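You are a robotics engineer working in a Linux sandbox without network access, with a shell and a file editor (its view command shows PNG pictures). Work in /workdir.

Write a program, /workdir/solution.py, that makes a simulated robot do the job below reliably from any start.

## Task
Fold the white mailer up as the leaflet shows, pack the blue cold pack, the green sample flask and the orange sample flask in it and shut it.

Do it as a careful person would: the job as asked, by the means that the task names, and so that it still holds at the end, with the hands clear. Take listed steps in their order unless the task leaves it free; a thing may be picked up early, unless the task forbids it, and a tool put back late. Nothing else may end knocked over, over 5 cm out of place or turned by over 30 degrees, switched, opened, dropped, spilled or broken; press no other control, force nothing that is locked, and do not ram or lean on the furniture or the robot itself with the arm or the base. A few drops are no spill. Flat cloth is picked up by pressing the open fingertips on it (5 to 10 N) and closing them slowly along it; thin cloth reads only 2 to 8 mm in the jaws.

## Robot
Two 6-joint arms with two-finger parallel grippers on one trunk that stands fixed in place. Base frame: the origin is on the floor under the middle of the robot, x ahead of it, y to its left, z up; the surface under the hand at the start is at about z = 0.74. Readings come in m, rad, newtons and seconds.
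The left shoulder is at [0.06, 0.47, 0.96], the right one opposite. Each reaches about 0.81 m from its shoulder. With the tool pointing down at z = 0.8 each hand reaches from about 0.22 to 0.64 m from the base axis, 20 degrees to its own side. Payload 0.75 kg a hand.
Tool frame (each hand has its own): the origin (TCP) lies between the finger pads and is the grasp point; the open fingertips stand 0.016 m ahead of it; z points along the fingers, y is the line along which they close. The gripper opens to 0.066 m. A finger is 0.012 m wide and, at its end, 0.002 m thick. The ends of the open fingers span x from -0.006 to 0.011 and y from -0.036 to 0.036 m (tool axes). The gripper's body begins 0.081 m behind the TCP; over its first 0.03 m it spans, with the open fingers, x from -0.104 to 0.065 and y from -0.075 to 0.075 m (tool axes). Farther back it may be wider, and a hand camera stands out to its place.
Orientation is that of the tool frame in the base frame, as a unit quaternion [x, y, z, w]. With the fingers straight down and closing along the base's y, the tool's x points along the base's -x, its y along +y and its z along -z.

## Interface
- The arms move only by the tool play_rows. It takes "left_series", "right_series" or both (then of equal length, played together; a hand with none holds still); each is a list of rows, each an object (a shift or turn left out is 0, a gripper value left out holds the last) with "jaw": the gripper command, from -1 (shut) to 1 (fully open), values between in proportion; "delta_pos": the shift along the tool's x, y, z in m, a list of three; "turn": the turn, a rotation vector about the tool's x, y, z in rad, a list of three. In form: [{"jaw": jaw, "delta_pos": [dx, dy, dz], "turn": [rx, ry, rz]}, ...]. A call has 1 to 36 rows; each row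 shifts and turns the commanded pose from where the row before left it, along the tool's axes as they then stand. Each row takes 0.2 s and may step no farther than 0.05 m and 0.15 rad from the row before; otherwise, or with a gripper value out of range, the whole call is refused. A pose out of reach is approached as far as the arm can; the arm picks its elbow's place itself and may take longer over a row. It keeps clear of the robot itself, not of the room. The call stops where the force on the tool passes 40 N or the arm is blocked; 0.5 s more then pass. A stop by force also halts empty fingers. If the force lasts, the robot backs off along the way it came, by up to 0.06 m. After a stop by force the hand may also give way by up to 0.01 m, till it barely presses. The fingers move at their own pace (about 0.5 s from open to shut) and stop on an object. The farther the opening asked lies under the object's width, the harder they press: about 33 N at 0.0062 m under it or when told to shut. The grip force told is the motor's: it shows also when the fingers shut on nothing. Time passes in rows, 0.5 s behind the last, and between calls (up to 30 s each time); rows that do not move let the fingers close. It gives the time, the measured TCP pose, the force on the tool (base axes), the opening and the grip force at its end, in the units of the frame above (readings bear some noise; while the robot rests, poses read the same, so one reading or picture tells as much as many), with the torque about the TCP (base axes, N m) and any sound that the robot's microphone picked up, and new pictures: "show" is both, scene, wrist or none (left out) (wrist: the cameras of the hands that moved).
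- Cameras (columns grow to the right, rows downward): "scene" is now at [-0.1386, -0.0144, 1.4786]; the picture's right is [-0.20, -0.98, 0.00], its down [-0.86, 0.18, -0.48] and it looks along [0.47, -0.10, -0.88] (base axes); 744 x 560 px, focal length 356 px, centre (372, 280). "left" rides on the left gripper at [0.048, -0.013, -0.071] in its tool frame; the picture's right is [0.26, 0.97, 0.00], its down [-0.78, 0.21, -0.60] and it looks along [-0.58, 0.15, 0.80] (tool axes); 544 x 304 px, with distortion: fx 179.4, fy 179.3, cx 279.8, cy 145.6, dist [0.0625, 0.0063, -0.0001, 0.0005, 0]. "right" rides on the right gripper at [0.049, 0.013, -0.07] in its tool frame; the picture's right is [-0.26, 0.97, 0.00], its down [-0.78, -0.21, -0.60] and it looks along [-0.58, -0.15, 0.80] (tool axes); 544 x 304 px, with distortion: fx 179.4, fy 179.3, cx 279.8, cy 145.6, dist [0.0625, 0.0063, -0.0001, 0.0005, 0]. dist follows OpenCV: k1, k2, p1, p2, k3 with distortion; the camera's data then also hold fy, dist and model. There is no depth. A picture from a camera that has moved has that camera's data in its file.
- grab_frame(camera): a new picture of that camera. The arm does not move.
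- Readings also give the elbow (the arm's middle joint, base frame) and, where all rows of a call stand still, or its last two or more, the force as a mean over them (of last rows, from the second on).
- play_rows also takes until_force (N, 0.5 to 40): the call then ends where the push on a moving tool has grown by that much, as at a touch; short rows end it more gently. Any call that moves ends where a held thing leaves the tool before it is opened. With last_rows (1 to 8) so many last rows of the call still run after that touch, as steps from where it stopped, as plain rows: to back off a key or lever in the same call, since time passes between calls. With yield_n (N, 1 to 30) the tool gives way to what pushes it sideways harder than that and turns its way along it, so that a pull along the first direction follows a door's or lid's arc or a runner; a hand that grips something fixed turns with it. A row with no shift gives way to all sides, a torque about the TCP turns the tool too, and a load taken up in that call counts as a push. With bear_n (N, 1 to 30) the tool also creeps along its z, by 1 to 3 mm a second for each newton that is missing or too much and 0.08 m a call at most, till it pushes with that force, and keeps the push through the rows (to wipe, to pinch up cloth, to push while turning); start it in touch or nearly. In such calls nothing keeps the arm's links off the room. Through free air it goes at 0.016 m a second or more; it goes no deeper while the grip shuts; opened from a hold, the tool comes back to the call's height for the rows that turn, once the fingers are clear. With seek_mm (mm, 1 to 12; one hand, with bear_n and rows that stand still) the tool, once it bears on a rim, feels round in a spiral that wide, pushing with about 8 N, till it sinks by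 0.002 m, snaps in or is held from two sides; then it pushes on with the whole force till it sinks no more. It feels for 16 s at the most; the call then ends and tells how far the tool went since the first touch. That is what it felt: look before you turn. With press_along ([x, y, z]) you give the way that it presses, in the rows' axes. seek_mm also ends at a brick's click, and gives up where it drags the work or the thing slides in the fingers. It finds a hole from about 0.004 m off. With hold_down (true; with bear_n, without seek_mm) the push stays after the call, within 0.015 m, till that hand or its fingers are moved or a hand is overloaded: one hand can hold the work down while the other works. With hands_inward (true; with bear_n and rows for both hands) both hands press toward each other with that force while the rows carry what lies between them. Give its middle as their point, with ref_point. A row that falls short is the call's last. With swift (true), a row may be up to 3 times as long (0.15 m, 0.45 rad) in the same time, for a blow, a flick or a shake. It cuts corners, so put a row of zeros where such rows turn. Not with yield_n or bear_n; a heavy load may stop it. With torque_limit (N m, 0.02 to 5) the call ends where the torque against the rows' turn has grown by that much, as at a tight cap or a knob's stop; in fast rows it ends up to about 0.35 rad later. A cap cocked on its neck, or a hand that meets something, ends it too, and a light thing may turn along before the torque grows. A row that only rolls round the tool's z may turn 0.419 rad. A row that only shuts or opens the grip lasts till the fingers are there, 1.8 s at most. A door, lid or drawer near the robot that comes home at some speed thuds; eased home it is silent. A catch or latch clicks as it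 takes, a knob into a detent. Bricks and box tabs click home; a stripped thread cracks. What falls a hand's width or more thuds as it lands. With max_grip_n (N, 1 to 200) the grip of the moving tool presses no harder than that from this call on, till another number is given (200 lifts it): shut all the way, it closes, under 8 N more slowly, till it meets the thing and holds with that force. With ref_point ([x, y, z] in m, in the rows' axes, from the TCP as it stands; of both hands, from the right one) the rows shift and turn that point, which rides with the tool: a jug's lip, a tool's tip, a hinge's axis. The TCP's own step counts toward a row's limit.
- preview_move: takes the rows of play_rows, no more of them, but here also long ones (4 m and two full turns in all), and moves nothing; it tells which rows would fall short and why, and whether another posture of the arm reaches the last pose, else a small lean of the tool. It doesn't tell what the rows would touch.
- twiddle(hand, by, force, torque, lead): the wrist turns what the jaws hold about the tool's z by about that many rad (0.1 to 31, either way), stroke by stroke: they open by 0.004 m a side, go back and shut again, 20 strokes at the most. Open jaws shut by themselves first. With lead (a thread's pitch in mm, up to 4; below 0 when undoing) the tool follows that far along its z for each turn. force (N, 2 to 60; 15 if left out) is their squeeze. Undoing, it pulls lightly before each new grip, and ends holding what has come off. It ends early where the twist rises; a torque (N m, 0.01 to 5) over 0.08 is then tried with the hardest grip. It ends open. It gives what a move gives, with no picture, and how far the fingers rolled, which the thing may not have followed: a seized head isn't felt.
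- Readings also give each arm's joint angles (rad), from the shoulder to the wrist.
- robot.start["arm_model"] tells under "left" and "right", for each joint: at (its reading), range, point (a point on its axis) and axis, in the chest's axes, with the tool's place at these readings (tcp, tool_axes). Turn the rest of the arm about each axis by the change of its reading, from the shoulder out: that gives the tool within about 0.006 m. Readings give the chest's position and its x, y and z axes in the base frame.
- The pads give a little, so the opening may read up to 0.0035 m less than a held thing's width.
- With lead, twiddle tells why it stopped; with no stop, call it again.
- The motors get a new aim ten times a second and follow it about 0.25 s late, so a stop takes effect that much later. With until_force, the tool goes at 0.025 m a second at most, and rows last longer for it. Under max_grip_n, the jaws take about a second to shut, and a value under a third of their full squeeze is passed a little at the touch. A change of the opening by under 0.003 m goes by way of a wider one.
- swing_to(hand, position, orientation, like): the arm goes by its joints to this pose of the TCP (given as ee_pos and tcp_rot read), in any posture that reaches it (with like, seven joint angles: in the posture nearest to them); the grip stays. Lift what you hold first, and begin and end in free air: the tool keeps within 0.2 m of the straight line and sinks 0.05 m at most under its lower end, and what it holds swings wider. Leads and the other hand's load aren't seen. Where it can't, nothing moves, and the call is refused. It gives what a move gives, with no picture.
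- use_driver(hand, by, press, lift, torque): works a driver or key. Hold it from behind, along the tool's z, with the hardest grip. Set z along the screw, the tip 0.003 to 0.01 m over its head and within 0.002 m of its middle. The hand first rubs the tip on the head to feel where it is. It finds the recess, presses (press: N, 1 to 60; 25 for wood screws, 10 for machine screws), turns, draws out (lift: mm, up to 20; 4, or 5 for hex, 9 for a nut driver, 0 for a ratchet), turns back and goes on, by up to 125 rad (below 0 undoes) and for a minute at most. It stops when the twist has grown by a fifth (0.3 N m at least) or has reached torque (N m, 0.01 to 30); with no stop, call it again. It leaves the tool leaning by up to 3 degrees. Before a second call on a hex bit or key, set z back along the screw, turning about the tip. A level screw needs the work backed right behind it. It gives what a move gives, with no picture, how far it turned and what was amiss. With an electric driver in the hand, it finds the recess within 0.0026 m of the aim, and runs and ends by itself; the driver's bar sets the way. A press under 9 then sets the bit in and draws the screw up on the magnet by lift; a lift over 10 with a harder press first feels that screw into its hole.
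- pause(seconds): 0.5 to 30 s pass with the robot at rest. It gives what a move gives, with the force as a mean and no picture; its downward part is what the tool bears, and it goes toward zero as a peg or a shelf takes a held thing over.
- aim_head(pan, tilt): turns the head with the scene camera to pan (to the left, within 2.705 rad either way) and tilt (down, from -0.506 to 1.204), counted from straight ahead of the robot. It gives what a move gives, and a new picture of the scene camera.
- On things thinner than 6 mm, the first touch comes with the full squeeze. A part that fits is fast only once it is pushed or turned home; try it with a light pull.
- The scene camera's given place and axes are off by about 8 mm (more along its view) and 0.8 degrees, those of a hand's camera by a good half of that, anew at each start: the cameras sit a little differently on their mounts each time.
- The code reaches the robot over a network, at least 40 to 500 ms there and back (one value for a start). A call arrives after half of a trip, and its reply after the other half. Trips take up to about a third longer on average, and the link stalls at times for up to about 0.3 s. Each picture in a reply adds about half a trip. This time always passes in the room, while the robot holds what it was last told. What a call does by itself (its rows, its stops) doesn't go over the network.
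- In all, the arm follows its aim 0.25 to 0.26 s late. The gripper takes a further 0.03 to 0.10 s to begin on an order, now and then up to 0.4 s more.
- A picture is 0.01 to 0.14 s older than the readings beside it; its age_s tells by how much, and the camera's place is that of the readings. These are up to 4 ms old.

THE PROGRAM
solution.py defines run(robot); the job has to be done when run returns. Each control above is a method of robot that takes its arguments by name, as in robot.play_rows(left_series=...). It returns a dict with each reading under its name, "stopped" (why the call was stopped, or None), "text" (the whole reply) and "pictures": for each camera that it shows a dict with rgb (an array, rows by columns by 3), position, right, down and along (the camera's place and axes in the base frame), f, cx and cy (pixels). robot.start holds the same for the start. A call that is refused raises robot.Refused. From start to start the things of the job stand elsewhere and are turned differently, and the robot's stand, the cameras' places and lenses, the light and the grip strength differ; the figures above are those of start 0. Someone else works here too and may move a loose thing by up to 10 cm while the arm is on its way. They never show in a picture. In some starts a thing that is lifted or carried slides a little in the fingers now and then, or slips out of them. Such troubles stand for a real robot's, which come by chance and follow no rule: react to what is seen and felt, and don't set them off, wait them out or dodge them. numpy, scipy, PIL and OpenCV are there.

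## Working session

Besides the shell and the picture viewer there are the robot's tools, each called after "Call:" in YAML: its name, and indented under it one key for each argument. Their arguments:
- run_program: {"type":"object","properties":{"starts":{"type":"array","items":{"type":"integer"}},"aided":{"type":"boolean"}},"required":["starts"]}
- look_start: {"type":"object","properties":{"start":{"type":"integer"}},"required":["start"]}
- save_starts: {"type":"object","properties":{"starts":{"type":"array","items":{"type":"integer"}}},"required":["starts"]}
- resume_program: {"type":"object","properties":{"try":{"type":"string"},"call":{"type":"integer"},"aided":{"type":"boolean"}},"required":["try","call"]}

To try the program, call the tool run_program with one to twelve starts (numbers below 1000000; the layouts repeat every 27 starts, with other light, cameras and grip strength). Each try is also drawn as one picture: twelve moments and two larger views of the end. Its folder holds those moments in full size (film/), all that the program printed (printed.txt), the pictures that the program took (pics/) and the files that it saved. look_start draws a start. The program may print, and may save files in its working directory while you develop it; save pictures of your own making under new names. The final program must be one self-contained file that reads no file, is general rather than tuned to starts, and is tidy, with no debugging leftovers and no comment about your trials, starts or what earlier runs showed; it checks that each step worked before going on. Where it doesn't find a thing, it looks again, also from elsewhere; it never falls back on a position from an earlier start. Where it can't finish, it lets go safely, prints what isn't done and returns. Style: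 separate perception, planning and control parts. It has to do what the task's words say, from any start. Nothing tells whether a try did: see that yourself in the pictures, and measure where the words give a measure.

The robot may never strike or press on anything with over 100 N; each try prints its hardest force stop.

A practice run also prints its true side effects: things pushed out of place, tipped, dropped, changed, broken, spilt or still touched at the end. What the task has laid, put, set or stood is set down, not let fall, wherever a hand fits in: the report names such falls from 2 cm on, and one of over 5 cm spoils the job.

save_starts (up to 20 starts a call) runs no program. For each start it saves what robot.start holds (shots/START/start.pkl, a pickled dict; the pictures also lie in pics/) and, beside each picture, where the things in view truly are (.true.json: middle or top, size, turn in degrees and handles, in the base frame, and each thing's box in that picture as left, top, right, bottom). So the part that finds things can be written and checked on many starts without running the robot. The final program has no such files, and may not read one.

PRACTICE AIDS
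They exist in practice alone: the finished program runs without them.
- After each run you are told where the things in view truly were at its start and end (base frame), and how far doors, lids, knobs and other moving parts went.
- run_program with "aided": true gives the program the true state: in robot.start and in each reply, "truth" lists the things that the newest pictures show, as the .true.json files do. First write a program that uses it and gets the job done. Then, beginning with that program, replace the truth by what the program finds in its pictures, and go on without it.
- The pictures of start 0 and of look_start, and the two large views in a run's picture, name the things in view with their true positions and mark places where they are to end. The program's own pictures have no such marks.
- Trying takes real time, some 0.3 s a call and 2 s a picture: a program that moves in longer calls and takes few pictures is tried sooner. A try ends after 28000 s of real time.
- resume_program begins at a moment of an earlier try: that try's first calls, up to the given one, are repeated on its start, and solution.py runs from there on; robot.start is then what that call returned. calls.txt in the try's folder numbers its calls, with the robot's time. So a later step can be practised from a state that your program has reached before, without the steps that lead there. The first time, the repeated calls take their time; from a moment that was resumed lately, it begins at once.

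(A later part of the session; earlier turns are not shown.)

```bash
cd /workdir; cat dev/steps.py
```

```text
S1=np.array([.305,-.215,0]); S2=np.array([.345,-.18,0]); HT=50
def wB(job,R):
    p=inb(job,R.tip); return 180-np.degrees(np.arctan2(p[2]-1.5,59-p[0]))+np.degrees(5/np.hypot(p[2],59-p[0]))
def do_back(job):
    rig=job.rig; L,R=job.left,job.right; DRY='DRY' in globals()
    rep=reporter(job,L,('Lo','Lt','Li','B','lid'))
    L.line(handle(job.place,HT)).line(shifted(handle(S1,HT),.004*Z)); rep('moved')
    L.line(nosedown(S1,16)@handle(S1,HT),.08); rep('presented'); st(job)
    R.swing(shifted(stickB(job,15,70,S1),.03*Z),jaw=-1).line(stickB(job,15,60,S1)).line(stickB(job,15,0,S1)); rig.move()
    L.line(handle(S1,HT),.08,push=-5*Z); rep('laid'); st(job)
    rep=reporter(job,R,('Li','B','lid','LBe','RBe')); t0=15
    pl=lambda: S1 if DRY else job.place
    for t in (45,70,100):
        for tt in np.linspace(t0,t,7)[1:]: R.line(stickB(job,tt,0,pl()))
        t0=t; rep(t); clear(M(job),R.pose,0,3,tag=t)
    for t in (115,128,142): R.line(pressB(pl(),t))
    rep('down'); clear(M(job),R.pose,0,3,tag=t); d=R.goal[:3,2]
    for i in range(1 if DRY else 10):
        R.shift(O,push=R.push+d*np.clip(.85*(25-R.force[2]),-12,16),rows=2).wait(2); rep(f'press {R.push[2]:.0f}'); print('     est',wB(job,R))
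        if wB(job,R)>160: break
    R.shift(O,push=O,rows=2)
    for t in (128,110,90,75): R.line(pressB(pl(),t))
    rep('rest'); st(job)
def pressB(S,t): return hand_pose(Mailer(S,{'back':t}).point(59+66,-15,-2,'back'),S[2]+90,np.interp(t,(110,142),(45,17)),S[2]+180)
def even(*arms):
    n=max(len(a.rows) for a in arms)
    for a in arms: a.wait(n-len(a.rows))
def do_front(job,a=0):
    rig=job.rig; L,R=job.left,job.right; rep=reporter(job,R,('Li','F','B','lid')); S=S2
    R.shift(.03*X+.03*Z).line(HP(job,120,-230,150,60)); rig.move(); job.place=S
    R.line(HP(job,40,-230,200,60)).swing(HP(job,-80,-170,200,90,20,0),jaw=1)
    L.line(handle(S,HT),push=O,speed=.08).line(tipped(S,25)@handle(S,HT),.08)
    g=gF(S,30,25,-58,a,y=-Z); low=TIP+Y*.033; p=inb(job,carry(g,low))
    at=lambda u,w: shifted(g,B(job,u,p[1],w)-carry(g,low))
    R.line(at(-135,130)); rep('nose up'); st(job); job.place=S
    R.line(at(-125,68)).line(at(-100,62)).line(g); rep('in'); clear(M(job),R.pose,.066,3,tag='in')
    R.wait(1,jaw=0).wait(1,jaw=-1); rep('shut')
    f0,p0=30,25
    for f,p in ((45,18),(65,10),(92,0)):
        for k in (.25,.5,.75,1):
            pp=p0+k*(p-p0); R.line(gF(S,f0+k*(f-f0),pp,-58,a,y=-Z)); L.line(tipped(S,pp)@handle(S,HT)); even(L,R)
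        f0,p0=f,p; rep(f)
    L.shift(O,push=-4*Z); rig.play(); R.wait(1,jaw=-1).line(gF(S,92,0,-58,20,y=-Z),rows=6); rep('lean',max_grip_n=4); st(job)
    R.wait(2,jaw=-1); rep('hard',max_grip_n=200)
    L.shift(O,push=O).wait(1,jaw=jaw_for(.03)).shift(-.045*L.goal[:3,2]); rig.play(); press(job,R,12); rep('let go'); st(job)
def do_ear(job,a,s,wall,top=143,t0=-45):
    key=SD(s)[0].upper()+'FB'[wall>0]+'e'; rep=reporter(job,a,(key,'F','B','lid')); pl=job.place.copy(); f=lambda t,**k: ear2(job,s,wall,t,pl,**k)
    out=on_table(pl)[:3,1]*s
    a.line(shifted(f(t0),.04*Z+.06*out),jaw=-1).line(f(t0)); rep('start')
    for t in (20,100,top):
        for tt in np.linspace(t0,t,7)[1:]: a.line(f(tt),.08)
        t0=t; rep(t); clear(M(job),a.pose,0,3,tag=t)
    a.line(f(110)).line(f(70,r=50)).shift(.05*Z+.06*out); rep('rest'); st(job)
def ear2(job,s,wall,t,base=None,r=43,w=27):
    pl=job.place if base is None else base; c,n=cs(t); p=carry(on_table(pl),np.array([wall*(59-r*n+5*c),s*(90+r*c+5*n),w])*MM)
    lean=50 if wall>0 else np.interp(t,(60,140),(32,38))
    return hand_pose(p,pl[2]-s*(95 if wall>0 else 90),lean,pl[2]-s*(np.interp(t,(0,50),(96,90)) if wall>0 else 90))
def nudge(job,a,s):
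    rep=reporter(job,a,('F','B','lid',SD(s)[0].upper()+'w')); at=lambda u,v,w: HP(job,u,s*v,w,-s*95,45,-s*95)
    a.line(at(40,185,110)).line(at(95,185,130)).line(at(95,125,135)).line(at(35,125,135),.08); rep('nudge')
    a.line(at(45,185,130)); rep('nudged'); st(job)
S3=np.array([.305,-.115,0])
def do_roll(job,a,s,b,slide=None):
    k=SD(s)[0].upper(); rep=reporter(job,a,(k+'o',k+'t',k+'i',k+'Fe',k+'Be','F','B')); DRY='DRY' in globals()
    def go(*pts,speed=.08,tag=None):
        for v,w,lean,width,hd in pts: a.line(roll_pose(job.place,s,v,w,lean,width,hd),speed,jaw=jaw_for(width*MM))
        rep(tag or (round(v),round(w))); clear(M(job),a.pose,a.width,1,tag='')
    go((275,70,45,0,90),(262,12,48,0,90),speed=.15)
    go((232,14,48,0,90),(222,26,46,0,90))
    go((200,42,42,0,90))
    go((*arc(30,100),42,0,105))
    go((*arc(50,100),38,0,130))
    go((*arc(70,100),32,0,155))
    if slide is not None:
        T=on_table(slide)@inverse(on_table(job.place)); b.shift(O,push=O); a.wait(1); a.line(T@a.goal,.06); b.line(T@b.goal,.06); even(a,b); b.shift(O,push=-8*Z)
        if DRY: job.place=slide
        rep('slid'); st(job)
    checkpoint(job)
    go((*arc(88,102),26,20,175)); go((*arc(102,104),20,45,180))
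    for p in ((50,100,16,62),(39,84,16,64),(41,62,14,60),(50,45,8,48)): go((*p,180))
def ear_point(s,wall,t,r=43,w=27,off=5):
    c,n=cs(t); return wall*(59-r*n+off*c),s*(90+r*c+off*n),w
def ear_stroke(job,a,s,wall,ts,ori,ws=((0,100),(27,27)),back=()):
    key=SD(s)[0].upper()+'FB'[wall>0]+'e'; rep=reporter(job,a,(key,'F','B','lid')); pl=job.place.copy(); out=on_table(pl)[:3,1]*s
    def f(t,r=43): h,l,to=ori(t); return hand_pose(carry(on_table(pl),np.array(ear_point(s,wall,t,r,np.interp(t,*ws)))*MM),pl[2]+s*h,l,pl[2]+s*to)
    a.line(shifted(f(ts[0]),.04*Z+.06*out),jaw=-1).line(f(ts[0])); rep('start')
    for t0,t in zip(ts,ts[1:]):
        for tt in np.linspace(t0,t,int((t-t0)/14)+2)[1:]: a.line(f(tt),.08)
        rep(t); clear(M(job),a.pose,0,2,tag=t)
    for t in back: a.line(f(t,48))
    a.shift(.04*Z+.06*out); rep('rest'); st(job)
def do_ears(job,a,s):
    ear_stroke(job,a,s,-1,(-35,90,158),lambda t:(-90,np.interp(t,(60,140),(32,38)),-90),back=(120,80))
    ear_stroke(job,a,s,1,(-55,20,98),lambda t:(-95,49,np.interp(t,(0,50),(-96,-90))),back=(60,))
    ear_stroke(job,a,s,1,(25,100,152),lambda t:(-158,34,-42),((55,100),(42,30)),back=(120,80))
def wall_grip(S,s,o,t,r=45): return hand_pose(Mailer(S,{SD(s)+' outer':o,SD(s)+' top':t*.2,SD(s)+' inner':t*.8}).point(0,s*(175+r),1.5,SD(s)+' inner'),S[2],90-t-o,S[2]-s*90)
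def raise_wall(job,a,s):
    k=SD(s)[0].upper(); rep=reporter(job,a,(k+'o',k+'t',k+'i',k+'Fe',k+'Be','F','B')); low=TIP+s*Y*.033; pl=job.place.copy()
    a.line(HP(job,0,s*275,70,0,40,-s*90,low),jaw=1).line(HP(job,0,s*260,12,0,42,-s*90,low)).line(wall_grip(pl,s,0,45),.08); rep('in')
    a.wait(4,jaw=-1); rep('shut',max_grip_n=10); o0,t0=0,45
    for o,t in ((20,40),(40,30),(60,15),(85,-5)):
        for x in (.25,.5,.75,1): a.line(wall_grip(pl,s,o0+x*(o-o0),t0+x*(t-t0)),.08)
        o0,t0=o,t; rep(o); clear(M(job),a.pose,a.width,2,tag='')
    a.wait(1,jaw=jaw_for(.03)).shift(-.045*a.goal[:3,2]); rep('off',max_grip_n=200); st(job)
def do_roll(job,a,s,b,slide=None):
    k=SD(s)[0].upper(); rep=reporter(job,a,(k+'o',k+'t',k+'i',k+'Fe',k+'Be','F','B')); DRY='DRY' in globals()
    def go(*pts,speed=.08,tag=None):
        for v,w,lean,width,hd in pts: a.line(roll_pose(job.place,s,v,w,lean,width,hd),speed,jaw=jaw_for(width*MM))
        rep(tag or (round(v),round(w))); clear(M(job),a.pose,a.width,1,tag='')
    go((210,150,35,0,130),(205,95,35,0,140),speed=.15)
    go((*arc(55,104),34,0,150))
    go((*arc(72,102),30,0,165))
    if slide is not None:
        T=on_table(slide)@inverse(on_table(job.place)); F=b.push; b.shift(O,push=F*.4); a.wait(1); a.line(T@a.goal,.06); b.line(T@b.goal,.06); even(a,b); b.shift(O,push=F)
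        if DRY: job.place=slide
        rep('slid'); st(job)
    checkpoint(job)
    go((*arc(88,102),26,20,175)); go((*arc(102,104),20,45,180))
    for p in ((50,100,16,62),(39,84,16,64),(41,62,14,60),(50,45,8,48)): go((*p,180))
def nudge(job,a,s):
    rep=reporter(job,a,('F','B','lid',SD(s)[0].upper()+'w')); at=lambda u,v,w: HP(job,u,s*v,w,-s*95,45,-s*95)
    a.line(at(40,185,170),jaw=-1).line(at(95,185,160)).line(at(95,125,140)).line(at(35,125,140),.08); rep('nudge')
    a.line(at(50,175,165)); rep('nudged'); st(job)
def do_roll(job,a,s,b,slide=None):
    k=SD(s)[0].upper(); rep=reporter(job,a,(k+'o',k+'t',k+'i',k+'Fe',k+'Be','F','B')); DRY='DRY' in globals()
    def go(*pts,speed=.08,tag=None):
        for v,w,lean,width,hd in pts: a.line(roll_pose(job.place,s,v,w,lean,width,hd),speed,jaw=jaw_for(width*MM))
        rep(tag or (round(v),round(w))); clear(M(job),a.pose,a.width,1,tag='')
    lean=lambda d: b.line(about(B(job,-59,0,1.5),on_table(job.place)[:3,1],d)@b.goal,rows=3)
    if slide is not None: lean(-6)
    go((275,130,42,0,95),(262,35,45,0,90),speed=.15)
    go((215,30,45,0,90),(198,40,44,0,95))
    go((*arc(30,100),42,0,105))
    go((*arc(50,100),38,0,130))
    go((*arc(70,100),32,0,155))
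    if slide is not None:
        lean(6); rig=job.rig; rig.play(); peek(job)
        T=on_table(slide)@inverse(on_table(job.place)); F=b.push; b.shift(O,push=F*.4); a.wait(1); a.line(T@a.goal,.06); b.line(T@b.goal,.06); even(a,b); b.shift(O,push=F)
        if DRY: job.place=slide
        rep('slid'); st(job)
    checkpoint(job)
    go((*arc(88,102),26,20,175)); go((*arc(102,104),20,45,180))
    for p in ((50,100,16,62),(39,84,16,64),(41,62,14,60),(50,45,8,48)): go((*p,180))
def nudge(job,a,s,top=28):
    rep=reporter(job,a,('F','B','lid',SD(s)[0].upper()+'w',SD(s)[0].upper()+'Be')); pl=job.place.copy()
    def at(b,l,v=62,off=6): return hand_pose(Mailer(pl,{'back':b,'lid':l}).point(134+102,s*v,-off,'lid'),pl[2]-s*115,58,pl[2]-s*115)
    a.line(HP(job,60,s*200,190,-s*110,50,-s*110),jaw=-1).line(at(68,-5,190)).line(at(68,-5)); rep('behind'); clear(M(job),a.pose,0,8,tag='')
    a.line(at(80,0),.08).line(at(91,0),.08).line(at(91,top/2),.08).line(at(91,top),.08); rep('bent'); clear(M(job),a.pose,0,3,tag='')
    a.line(at(91,0),.08).line(at(80,0)).line(at(80,0,190)); rep('nudged'); st(job)
def do_roll(job,a,s,b,slide=None,u=-14):
    k=SD(s)[0].upper(); rep=reporter(job,a,(k+'o',k+'t',k+'i',k+'Fe',k+'Be','F','B','lid')); DRY='DRY' in globals()
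    def go(*pts,speed=.08,tag=None):
        for v,w,lean,width,hd in pts: a.line(roll_pose(job.place,s,v,w,lean,width,hd,u),speed,jaw=jaw_for(width*MM))
        rep(tag or (round(v),round(w))); clear(M(job),a.pose,a.width,3,tag='')
    lean=lambda d: b.line(about(B(job,-59,0,1.5),on_table(job.place)[:3,1],d)@b.goal,rows=3)
    if slide is not None: lean(-6)
    go((275,130,42,0,95),(262,12,48,0,90),speed=.15)
    go((232,14,48,0,90),(222,26,46,0,90))
    go((200,42,42,0,90))
    go((*arc(30,100),42,0,105))
    go((*arc(50,100),38,0,130))
    go((*arc(70,100),32,0,155))
    if slide is not None:
        lean(6); rig=job.rig; rig.play(); peek(job)
        T=on_table(slide)@inverse(on_table(job.place)); F=b.push; b.shift(O,push=F*.4); a.wait(1); a.line(T@a.goal,.06); b.line(T@b.goal,.06); even(a,b); b.shift(O,push=F)
        if DRY: job.place=slide
        rep('slid'); st(job)
    checkpoint(job)
    go((*arc(88,102),26,20,175)); go((*arc(102,104),20,45,180))
    for p in ((50,100,16,62),(39,84,16,64),(41,62,14,60),(50,45,8,48)): go((*p,180))
def side_pose(S,s,u,v,w,lean,width):
    """fingers pointing inward, jaws along u; (u,v,w) is the rear fingertip"""
    return hand_pose(carry(on_table(S),np.array([u,s*v,w])*MM),S[2]-s*90,lean,S[2]-s*90,TIP+s*Y*width*MM/2)
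def right_back(job,a,s):
    k=SD(s)[0].upper(); rep=reporter(job,a,(k+'o',k+'t',k+'i',k+'Fe',k+'Be','F','B','lid',k+'w')); pl=job.place.copy(); pt=TIP+s*Y*.033
    def go(*pts,tag=None):
        for u,v,w,lean,width in pts: a.line(side_pose(pl,s,u,v,w,lean,width),.08,jaw=jaw_for(width*MM))
        rep(tag or (u,v,w),pt); clear(M(job),a.pose,a.width,3,tag='')
    go((30,152,92,45,0),(100,152,100,48,66))
    go((100,110,112,50,66))
    go((53,110,112,50,66))
    go((66,112,112,50,66),(66,156,98,45,66))
    go((0,156,92,42,0))
def roll_over(job,a,s,u=-14):
    k=SD(s)[0].upper(); rep=reporter(job,a,(k+'o',k+'t',k+'i',k+'Fe',k+'Be','F','B','lid'))
    def go(*pts,speed=.08,tag=None):
        for v,w,lean,width,hd in pts: a.line(roll_pose(job.place,s,v,w,lean,width,hd,u),speed,jaw=jaw_for(width*MM))
        rep(tag or (round(v),round(w))); clear(M(job),a.pose,a.width,3,tag='')
    go((*arc(70,100),32,0,155))
    go((*arc(88,102),26,20,175),(*arc(102,104),20,45,180))
    go((50,100,16,62,180),(39,84,16,64,180))
    go((41,62,14,60,180),(50,45,8,48,180))
def roll_over(job,a,s,u=-10):
    k=SD(s)[0].upper(); rep=reporter(job,a,(k+'o',k+'t',k+'i','F','B')); pl=job.place.copy()
    def go(*pts,speed=.06,tag=None):
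        for v,w,lean,width,hd in pts: a.line(roll_pose(pl,s,v,w,lean,width,hd,u),speed,jaw=jaw_for(width*MM))
        rep(tag or (round(v),round(w)),TIP+s*Y*width*MM/2); clear(M(job),a.pose,a.width,1,tag='')
    go((128,88,36,0,155),(108,90,36,0,180))
    go((92,91,36,0,180))
    go((83,87,36,12,180))
    go((78,79,38,24,180))
    go((77,71,38,26,180))
    go((58,62,24,44,180))
    go((55,45,12,44,180))
    go((70,30,3,27,180))
    go((78,24,0,19,180))
    go((82,20,0,14,180))
def roll_over(job,a,s,u=-10):
    k=SD(s)[0].upper(); rep=reporter(job,a,(k+'o',k+'t',k+'i','F','B')); pl=job.place.copy()
    def go(*pts,speed=.06,tag=None):
        for v,w,lean,width,hd in pts: a.line(roll_pose(pl,s,v,w,lean,width,hd,u),speed,jaw=jaw_for(width*MM))
        rep(tag or (round(v),round(w)),TIP+s*Y*width*MM/2); clear(M(job),a.pose,a.width,1,tag='')
    go((128,86,30,0,155),(108,88,25,0,180),(94,88,22,30,180))
    go((80,87,20,34,180))
    go((72,80,18,36,180))
    go((62,68,15,42,180))
    go((50,44,8,50,180))
    go((54,20,0,46,180))
    checkpoint(job)
    go((68,26,0,31,180))
    go((78,34,0,21,180))
    go((85,40,0,12,180))
def right_back(job,a,s,to=44):
    k=SD(s)[0].upper(); rep=reporter(job,a,(k+'o',k+'t',k+'i',k+'Fe',k+'Be','F','B','lid',k+'w')); pl=job.place.copy(); pt=TIP+s*Y*.033
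    def go(*pts,tag=None):
        for u,v,w,lean,width in pts: a.line(side_pose(pl,s,u,v,w,lean,width),.08,jaw=jaw_for(width*MM))
        rep(tag or (u,v,w),pt); clear(M(job),a.pose,a.width,3,tag='')
    go((30,152,92,45,0),(100,152,100,48,66))
    go((100,110,112,50,66))
    go((53,110,112,50,66))
    go((to,110,112,50,66))
    go((66,112,112,50,66),(66,156,98,45,66))
    go((0,156,92,42,0))
S4=np.array([.32,-.10,0])
def wall_hold(S,s=1,w=48,u=-12): return hand_pose(carry(on_table(S),np.array([u,s*89.5,w])*MM),S[2]+180)
def do_ears(job,a,s):
    ear_stroke(job,a,s,1,(-55,20,98),lambda t:(-95,49,np.interp(t,(0,50),(-96,-90))),back=(60,))
    ear_stroke(job,a,s,1,(25,100,152),lambda t:(-158,34,-42),((55,100),(42,30)),back=(120,80))
    ear_stroke(job,a,s,-1,(-35,90,158),lambda t:(-90,np.interp(t,(60,140),(32,38)),-90),back=(120,80))
S4=np.array([.345,-.06,3])
def right_ears(job,a,s=-1):
    rep=reporter(job,a,('RBe','RFe','F','B','lid','Rw')); pl=job.place.copy(); out=on_table(pl)[:3,1]*s
    def f(t,lean,to,w,wd,r=43): return hand_pose(carry(on_table(pl),np.array(ear_point(s,1,t,r,w))*MM),pl[2]+to,lean,pl[2]+to,TIP+s*Y*wd*MM/2)
    path=((-50,52,98,27,0),(-32,52,97,27,0),(-15,52,97,27,0),(3,53,96,27,0),(20,54,95,27,0),(40,54,93,27,0),(60,55,92,27,0),(80,56,90,27,0),(100,58,88,27,0),(115,59,86,27,20),(130,60,85,27,40),(142,60,85,27,50),(153,60,85,27,58))
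< truncated lines 246-299 >
...line(shifted(g,.002*Z),.08,push=O).line(about(carry(on_table(pl),[0,.095,0]),on_table(pl)[:3,0],-8)@g)
    go((275,130,44,0,90),speed=.15); go((275,16,48,0,90),speed=.15)
    go((228,16,48,0,90))
    b.line(g,push=-5*Z,rows=4)
    go((215,36,46,0,90)); pl=pl if 'DRY' in globals() else job.place.copy()
    go((185,52,44,0,95))
    go((160,54,42,0,100))
    go((*arc(48,72),40,0,110))
    go((*arc(65,72),36,0,130))
    go((*arc(80,74),32,0,145))
def seat(job,a,s,u=-10):
    k=SD(s)[0].upper(); rep=reporter(job,a,(k+'o',k+'t',k+'i','F','B')); pl=job.place.copy()
    a.line(roll_pose(pl,s,68,17,-3,62,180,u),.04,jaw=jaw_for(.062)); rep('open')
    a.wait(6,jaw=-1); rep('push',max_grip_n=4)
    for i in range(3):
        a.shift(.022*Z,speed=.02); rep('up')
        a.shift(-.022*Z,speed=.015); rep('down')
        if 'click' in job.heard: break
    a.wait(2,jaw=jaw_for(.045)).shift(.09*Z); rep('off',max_grip_n=200); pl=job.place.copy()
    at=lambda w: roll_pose(pl,s,88.5,w,0,0,180,-5)
    a.line(at(100),jaw=-1).line(at(86),.05); job.rig.move(within=.002)
    a.line(at(77),.03); press(job,a,24); rep('pressed')
    a.shift(O,push=O).shift(.03*Z); rep('off'); st(job)
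def seat(job,a,s,u=-10):
    k=SD(s)[0].upper(); rep=reporter(job,a,(k+'o',k+'t',k+'i','F','B')); pl=job.place.copy()
    a.line(roll_pose(pl,s,70,15,-3,62,180,u),.04,jaw=jaw_for(.062)); rep('open')
    a.wait(4,jaw=-1); rep('push',max_grip_n=5)
    for i in range(3):
        a.wait(1,jaw=-1).shift(.022*Z,speed=.02); rep('up',max_grip_n=10+3*i)
        a.wait(1,jaw=-1).shift(-.022*Z,speed=.015); rep('down',max_grip_n=4)
        if 'click' in job.heard: break
    a.wait(2,jaw=jaw_for(.045)).shift(.09*Z); rep('off',max_grip_n=200); pl=job.place.copy()
    at=lambda w: roll_pose(pl,s,88.5,w,0,0,180,-5)
    a.line(at(100),jaw=-1).line(at(86),.05); job.rig.move(within=.002)
    a.line(at(77),.03); press(job,a,24); rep('pressed')
    a.shift(O,push=O).shift(.03*Z); rep('off'); st(job)
def wing_pose(m,s,f,v,width,a=55,lean=50):
    c,n=cs(lean); return on_panel(m,'lid',134+a,s*v,1.5+f,(-c,-s*n,0),-s*Z,TIP-s*Y*width*MM/2)
def do_wing(job,a,s):
    k=SD(s)[0].upper(); rep=reporter(job,a,(k+'w','lid','B','F','flap')); m=M(job)
    def go(*pts,speed=.08,tag=None,**o):
        for f,v,width in pts: a.line(wing_pose(m,s,f,v,width),speed,jaw=jaw_for(width*MM))
        rep(tag or (f,v),TIP-s*Y*width*MM/2,**o); clear(M(job),a.pose,a.width,1,tag='')
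    a.swing(shifted(wing_pose(m,s,-30,185,0),.03*Z),jaw=-1)
    go((-30,185,0),(-30,130,0),speed=.15)
    go((0,130,0),(22,121,10))
    go((36,107,40),(42,88,66))
    go((40,66,66),(34,48,66))
    go((24,46,46),(12,46,22),(1.5,46,0),speed=.04)
    go((1.5,46,0),(1.5,46,0),(1.5,46,0))
    go((22,46,44),(40,55,66),speed=.05)
    go((42,90,66),(42,150,66)); st(job)
def item(job,name):
    t=[t for t in job.rig.robot.last.get('truth',[]) if name in t['name']]
    if not t and 'DRY' in globals() and name in getattr(job,'gr',{}): return np.array(job.gr[name])
    if not t and name=='orange': return np.array([.545,-.386,-125])
    if not t: return {'cold':np.array([.315,.128,24]),'green':np.array([.509,-.021,-65]),'orange':np.array([.54,-.388,-125])}[name] if 'DRY' in globals() else None
    T=job.gauge@on_table([*t[0]['centre'][:2],t[0]['yaw']]); print('     ',name,t[0]['centre'],t[0]['yaw'],t[0]['tilt']); return np.r_[T[:2,3],np.degrees(np.arctan2(T[1,0],T[0,0]))]
def drag(job,a,name,to,lean=35,dyaw=0):
    rep=reporter(job,a,()); peek(job); p=item(job,name); d=p[:2]-a.chain.shoulder[:2]; h=np.degrees(np.arctan2(d[1],d[0]))
    at=lambda x,y,w,dy=0: hand_pose([x,y,TABLE+w*MM],h+dy,np.interp(np.hypot(x-a.chain.shoulder[0],y-a.chain.shoulder[1]),(.55,.60,.64,.67,.70,.725),(0,10,20,30,40,48)),h+dy)
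    a.swing(at(*p[:2],110),jaw=jaw_for(.028)); rep('over',cam=a.hand); q=item(job,name); p=p if q is None else q
    a.line(at(*p[:2],26)); job.rig.move(within=.004); a.line(at(*p[:2],18),.04).shift(O,push=-4*Z); press(job,a,8); rep('on')
    a.line(at(*to,18,dyaw),.08); rep('dragged'); job.gr={**getattr(job,'gr',{}),name:[*to,p[2]]}; a.shift(O,push=O).shift(.09*Z); rep('off',cam=a.hand); item(job,name)
def pack(job,a,name,v,w0,heading,lean=0,wide=45):
    rep=reporter(job,a,()); peek(job); p=item(job,name); h=heading+wrap(p[2]-heading,180); S=job.place.copy()
    d=p[:2]-a.chain.shoulder[:2]; sg=np.sign(d@cs(h)); at=lambda w: hand_pose([*p[:2],TABLE+w*MM],h,lean*sg,h)
    a.swing(at(110),jaw=1); rep('over',cam=a.hand); q=item(job,name); p=p if q is None else q; h=heading+wrap(p[2]-heading,180)
    a.line(at(28)); job.rig.move(within=.002); a.line(at(5),.06); rep('down'); a.wait(2,jaw=-1); rep('grip',max_grip_n=15)
    put=lambda w: hand_pose(carry(on_table(S),np.array([1,v,w])*MM),S[2]+180,lean*sg,S[2]+180)
    a.line(at(115)); rep('up'); a.swing(put(115)); job.rig.move(within=.002); rep('over box',cam=a.hand); clear(M(job),put(w0+5),wide*MM,8,tag='')
    a.line(put(w0+20),.1).line(put(w0+4),.03); rep('set'); a.wait(2,jaw=jaw_for((wide+6)*MM)).line(put(115),.1); rep('out',cam=a.hand,max_grip_n=200); item(job,name)
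def room(m,pose,width):
    p=np.vstack(list(cloud(pose,width).values())); return min(m.distance(n,p).min() for n in PANELS)*1e3
def drag(job,a,name,to):
    rep=reporter(job,a,()); peek(job); p=item(job,name); d=p[:2]-a.chain.shoulder[:2]; h=np.degrees(np.arctan2(d[1],d[0])); m=M(job)
    at=lambda x,y,w,dh: hand_pose([x,y,TABLE+w*MM],h+dh,np.interp(np.hypot(x-a.chain.shoulder[0],y-a.chain.shoulder[1]),(.55,.60,.64,.67,.70,.725),(0,10,20,30,40,48)),h)
    opts={dh:min(room(m,at(*q,w,dh),.028) for q in (p[:2],to) for w in (18,60)) for dh in (0,45,90,135,-135,-90,-45) if all(a.chain.posture(at(*q,18,dh)) is not None for q in (p[:2],to))}; print(opts)
    dh=max(opts,key=lambda k:min(opts[k],30)-abs(k)/20)
    a.swing(at(*p[:2],130,dh),jaw=jaw_for(.028)); rep('over',cam=a.hand); q=item(job,name); p=p if q is None else q
    a.line(at(*p[:2],26,dh)); job.rig.move(within=.004); a.line(at(*p[:2],18,dh),.04).shift(O,push=-4*Z); press(job,a,8); rep('on')
    a.line(at(*to,18,dh),.08); rep('dragged'); job.gr={**getattr(job,'gr',{}),name:[*to,p[2]]}; a.shift(O,push=O).shift(.11*Z); rep('off',cam=a.hand); item(job,name)
def pack(job,a,name,v,w0,heading,lean=0,wide=45):
    rep=reporter(job,a,()); peek(job); p=item(job,name); S=job.place.copy(); m=M(job)
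    at=lambda w: hand_pose([*p[:2],TABLE+w*MM],h)
    opts={h:min(room(m,hand_pose([*p[:2],TABLE+w*MM],h),.066) for w in (5,40,80,115)) for h in (p[2],p[2]+180) if a.chain.posture(hand_pose([*p[:2],TABLE+.005],h)) is not None}; print(opts); h=max(opts,key=opts.get)
    a.swing(at(130),jaw=1); rep('over',cam=a.hand); q=item(job,name); p=p if q is None else q; h=h+wrap(p[2]-h,180)
    a.line(at(28)); job.rig.move(within=.002); a.line(at(5),.06); rep('down'); a.wait(2,jaw=-1); rep('grip',max_grip_n=15)
    put=lambda w: hand_pose(carry(on_table(S),np.array([1,v,w])*MM),S[2]+180)
    a.line(at(130)); rep('up'); a.swing(shifted(put(130),on_table(S)[:3,:3]@[-.06,np.sign(a.chain.shoulder[1])*.12,0])).line(put(115)); job.rig.move(within=.002); rep('over box',cam=a.hand); clear(M(job),put(w0+5),wide*MM,8,tag='')
    a.line(put(w0+20),.1).line(put(w0+4),.03); rep('set'); a.wait(2,jaw=jaw_for((wide+6)*MM)).line(put(115),.1).shift(on_table(S)[:3,:3]@[-.04,np.sign(a.chain.shoulder[1])*.14,.02]); rep('out',max_grip_n=200); item(job,name)
def take_wall(job,a,s,u=-12):
    rep=reporter(job,a,()); g=wall_hold(job.place,s,u=u); a.swing(shifted(g,.07*Z),jaw=jaw_for(.04)).line(g,.1).wait(2,jaw=-1); rep('held',max_grip_n=20)
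def slide_box(job,a,s,P,u=-12):
    rep=reporter(job,a,()); a.shift(.004*Z).line(shifted(wall_hold(P,s,u=u),.005*Z),.1).shift(-.003*Z); rep('slid')
    if 'DRY' in globals(): job.place=P
def leave_wall(job,a):
    a.shift(O,push=O).wait(1,jaw=jaw_for(.04)).shift(.08*Z); reporter(job,a,())('left',max_grip_n=200)
def pack(job,a,name,v,w0,wide=45):
    rep=reporter(job,a,()); peek(job); p=item(job,name); S=job.place.copy(); m=M(job)
    at=lambda w: hand_pose([*p[:2],TABLE+w*MM],h)
    opts={h:min(room(m,hand_pose([*p[:2],TABLE+w*MM],h),.066) for w in (5,40,80,115)) for h in (p[2],p[2]+180) if a.chain.posture(hand_pose([*p[:2],TABLE+.005],h)) is not None}; print(opts); h=max(opts,key=lambda h:min(opts[h],30)-abs(wrap(h-130))/20)
    via=hand_pose([.29,-.10,TABLE+.125],160) if p[1]>-.3 else hand_pose([.34,-.44,TABLE+.28],160); H=125 if p[1]>-.3 else 260
    a.swing(via,jaw=1).swing(at(H)).line(at(110)); rep('over',cam=a.hand); q=item(job,name); p=p if q is None else q; h=h+wrap(p[2]-h,180)
    a.line(at(28)); job.rig.move(within=.002); a.line(at(5),.06); rep('down'); a.wait(2,jaw=-1); rep('grip',max_grip_n=15)
    put=lambda w,u=1: hand_pose(carry(on_table(S),np.array([u,v,w])*MM),S[2]+180)
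    a.line(at(H)); rep('up'); a.swing(via).swing(put(140,-20)).line(put(115)); job.rig.move(within=.002); rep('over box',cam=a.hand); clear(M(job),put(w0+5),wide*MM,8,tag='')
    a.line(put(w0+20),.1).line(put(w0+4),.03); rep('set'); a.wait(2,jaw=jaw_for((wide+6)*MM)).line(put(115),.1).line(put(140,-20)); rep('out',max_grip_n=200); item(job,name)
def refresh(job,n):
    job.rig.robot.n=n
    if 'DRY' in globals(): return
    job.rig.take(job.rig.robot.pause(seconds=.5))
    for a in job.rig.arms.values(): a.resync()
def hold_lid(job,a,s):
    rep=reporter(job,a,('Lw','Rw','lid','B')); m=M(job); g=wing_pose(m,s,1.5,70,0,60,45)
    a.line(shifted(g,-.085*g[:3,2]),jaw=jaw_for(.05)).line(g,.1); rep('around'); clear(M(job),a.pose,a.width,3,tag='')
    a.wait(2,jaw=-1); rep('lid held',max_grip_n=200)
def do_wing(job,a,s,stay=False):
    k=SD(s)[0].upper(); rep=reporter(job,a,(k+'w','lid','B','F','flap')); m=M(job)
    def go(*pts,speed=.08,tag=None,**o):
        for f,v,width in pts: a.line(wing_pose(m,s,f,v,width),speed,jaw=jaw_for(width*MM))
        rep(tag or (f,v),TIP-s*Y*width*MM/2,**o); clear(M(job),a.pose,a.width,1,tag='')
    go((-30,185,0),(-30,130,0),speed=.15)
    go((0,130,0),(24,121,10))
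    go((39,107,40),(45,88,66))
    go((43,66,66),(35,48,66))
    go((24,44,46),(12,44,22),(1.5,44,0),speed=.04)
    go((1.5,44,0),(1.5,44,0),(1.5,44,0))
def leave_wing(job,a,s):
    k=SD(s)[0].upper(); rep=reporter(job,a,('Lw','Rw','lid','B','F','flap')); m=M(job)
    for f,v,width in ((22,44,44),(40,55,66),(45,90,66),(45,150,66)): a.line(wing_pose(m,s,f,v,width),.06,jaw=jaw_for(width*MM))
    rep('left'); st(job)
def crease_flap(job,a,top=108):
    rep=reporter(job,a,('flap','lid','B','Lw','Rw')); m=M(job)
    def at(t,r=46,v=-35): return hand_pose(m.with_folds({'flap':t}).point(249+r,v,-4,'flap'),m.place[2]+90,55,m.place[2]+90)
    a.line(at(-35,50,-170),jaw=-1).line(at(-35,50)); rep('behind'); clear(M(job),a.pose,0,8,tag='')
    t0=-35
    for t in (30,75,top):
        for tt in np.linspace(t0,t,5)[1:]: a.line(at(tt),.08)
        t0=t; rep(t); clear(M(job),a.pose,0,2,tag='')
    a.line(at(80),.08).line(at(45,55),.08).line(at(20,70)); rep('rest')
def lid_uw(t,a,off=0,B=88):
    """(u,w) of a point a along the lid tilted t from upright, off outside it"""
    c,n=cs(t); hb=pol(B,75); return hb[0]-a*n+off*c,hb[1]+a*c+off*n
def push_lid(job,a,top=60):
    rep=reporter(job,a,('flap','lid','B','Lw','Rw')); pl=job.place.copy()
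    def at(t,r=92): u,w=lid_uw(t,r,5); return hand_pose(carry(on_table(pl),np.array([u,-10,w])*MM),pl[2]+90,20,pl[2]+90)
    a.line(shifted(at(-28),.09*Z)).line(at(-28)); rep('behind'); clear(M(job),a.pose,0,8,tag=''); t0=-28
    for t in (10,30,top):
        for tt in np.linspace(t0,t,5)[1:]: a.line(at(tt),.08)
        t0=t; rep(t); clear(M(job),a.pose,0,2,tag='')
    a.line(at(45),.08).line(at(25),.08).shift(.05*Z); rep('rest')
def vee(pl,front,rear,v=-10):
    """pose with the two fingertips at (u,w) points"""
    d=np.subtract(rear,front); c=np.add(front,rear)/2; return hand_pose(carry(on_table(pl),np.array([c[0],v,c[1]])*MM),pl[2]+90,np.degrees(np.arctan2(d[1],d[0])),pl[2]),jaw_for(np.hypot(*d)*MM)
def flap_uw(t,f,r,off=2): c,n=cs(t+f); u,w=lid_uw(t,115); return u-r*n+off*c,w+r*c+off*n
def tuck(job,a):
    rep=reporter(job,a,('flap','lid','B','F','Lw','Rw')); pl=job.place.copy()
    def go(*pts,tag='',**o):
        for f,r in pts: p,j=vee(pl,f,r); a.line(p,.05,jaw=j,rows=2)
        rep(tag,**o); print('        want',np.round([*f,*r]),'width',round(np.hypot(*np.subtract(f,r)))); clear(M(job),a.pose,a.width,1,tag='')
    f,r=flap_uw(42,66,45),lid_uw(42,80,2); r=np.add(f,66*np.array(cs(10)))
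    p,j=vee(pl,f,r); a.line(shifted(p,.06*Z),jaw=1); rep('above')
    go((f,r),tag='down')
    for t,ph,rf,rr in ((44,80,42,87),(45,95,40,84),(46,112,38,82)): go((flap_uw(t,ph,rf),lid_uw(t,rr,2)),tag=(t,ph))
    for t in (56,68): go((flap_uw(t,112,38),lid_uw(t,82,2)),tag=(t,112))
    checkpoint(job)
    r=lid_uw(70,84,2); go((np.subtract(r,66*np.array(cs(5))),r),tag='open')
    for t in (80,90): r=lid_uw(t,92,2); go((np.subtract(r,66*np.array(cs(-8))),r),tag=t)
    press(job,a,12); rep('pressed'); a.shift(O,push=O).shift(.06*Z,speed=.03); rep('off'); job.rig.robot.pause(seconds=5); rep('later'); st(job)
def wing_pose(m,s,f,v,width,a=50,lean=56):
    c,n=cs(lean); return on_panel(m,'lid',134+a,s*v,1.5+f,(-c,-s*n,0),-s*Z,TIP-s*Y*width*MM/2)
def lid_uw(t,a,off=0,B=87):
    c,n=cs(t); hb=pol(B,75); return hb[0]-a*n+off*c,hb[1]+a*c+off*n
def vee(pl,front,rear,v=-15):
    d=np.subtract(rear,front); c=np.add(front,rear)/2; return hand_pose(carry(on_table(pl),np.array([c[0],v,c[1]])*MM),pl[2]-90,np.degrees(np.arctan2(d[1],d[0])),pl[2]),jaw_for(np.hypot(*d)*MM)
def tuck(job,a,b):
    rep=reporter(job,a,('flap','lid','B','F','Lw','Rw')); pl=job.place.copy(); A=ang(job); t0=A.get('lid',-5)+A.get('B',86.5)-90
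    def go(*pts,tag='',speed=.06,**o):
        for f,r in pts: p,j=vee(pl,f,r); a.line(p,speed,jaw=j,rows=2)
        rep(tag,**o); print('        want',np.round([*f,*r]),'width',round(np.hypot(*np.subtract(f,r)))); clear(M(job),a.pose,a.width,1,tag='')
    def fr(t,ph,r,lean,width): f=flap_uw(t,ph,r); return f,np.add(f,max(width,.1)*np.array(cs(lean)))
    p,j=vee(pl,*fr(t0,-30,50,0,0)); a.swing(shifted(p,-.14*Y),jaw=-1).line(p); rep('behind')
    go(fr(t0,0,48,0,0),fr(t0,25,48,0,10),fr(t0,55,47,-5,45),tag=55)
    go(fr(t0,85,45,-15,66),fr(t0,105,43,-20,62),tag=105)
    go((flap_uw(t0,108,41),lid_uw(t0,88,2)),tag='vee')
    leave_wing(job,b,1); job.rest(b); checkpoint(job)
    for t in (15,32,46,56,68): go((flap_uw(t,108,39),lid_uw(t,np.interp(t,(0,46),(87,84)),1)),tag=(t,108))
    checkpoint(job)
    r=lid_uw(70,84,2); go((np.subtract(r,66*np.array(cs(5))),r),tag='open')
    for t in (80,90): r=lid_uw(t,92,2); go((np.subtract(r,66*np.array(cs(-8))),r),tag=t)
    press(job,a,12); rep('pressed'); a.shift(O,push=O).shift(.06*Z,speed=.03); rep('off'); job.rig.robot.pause(seconds=5); rep('later'); st(job)
```

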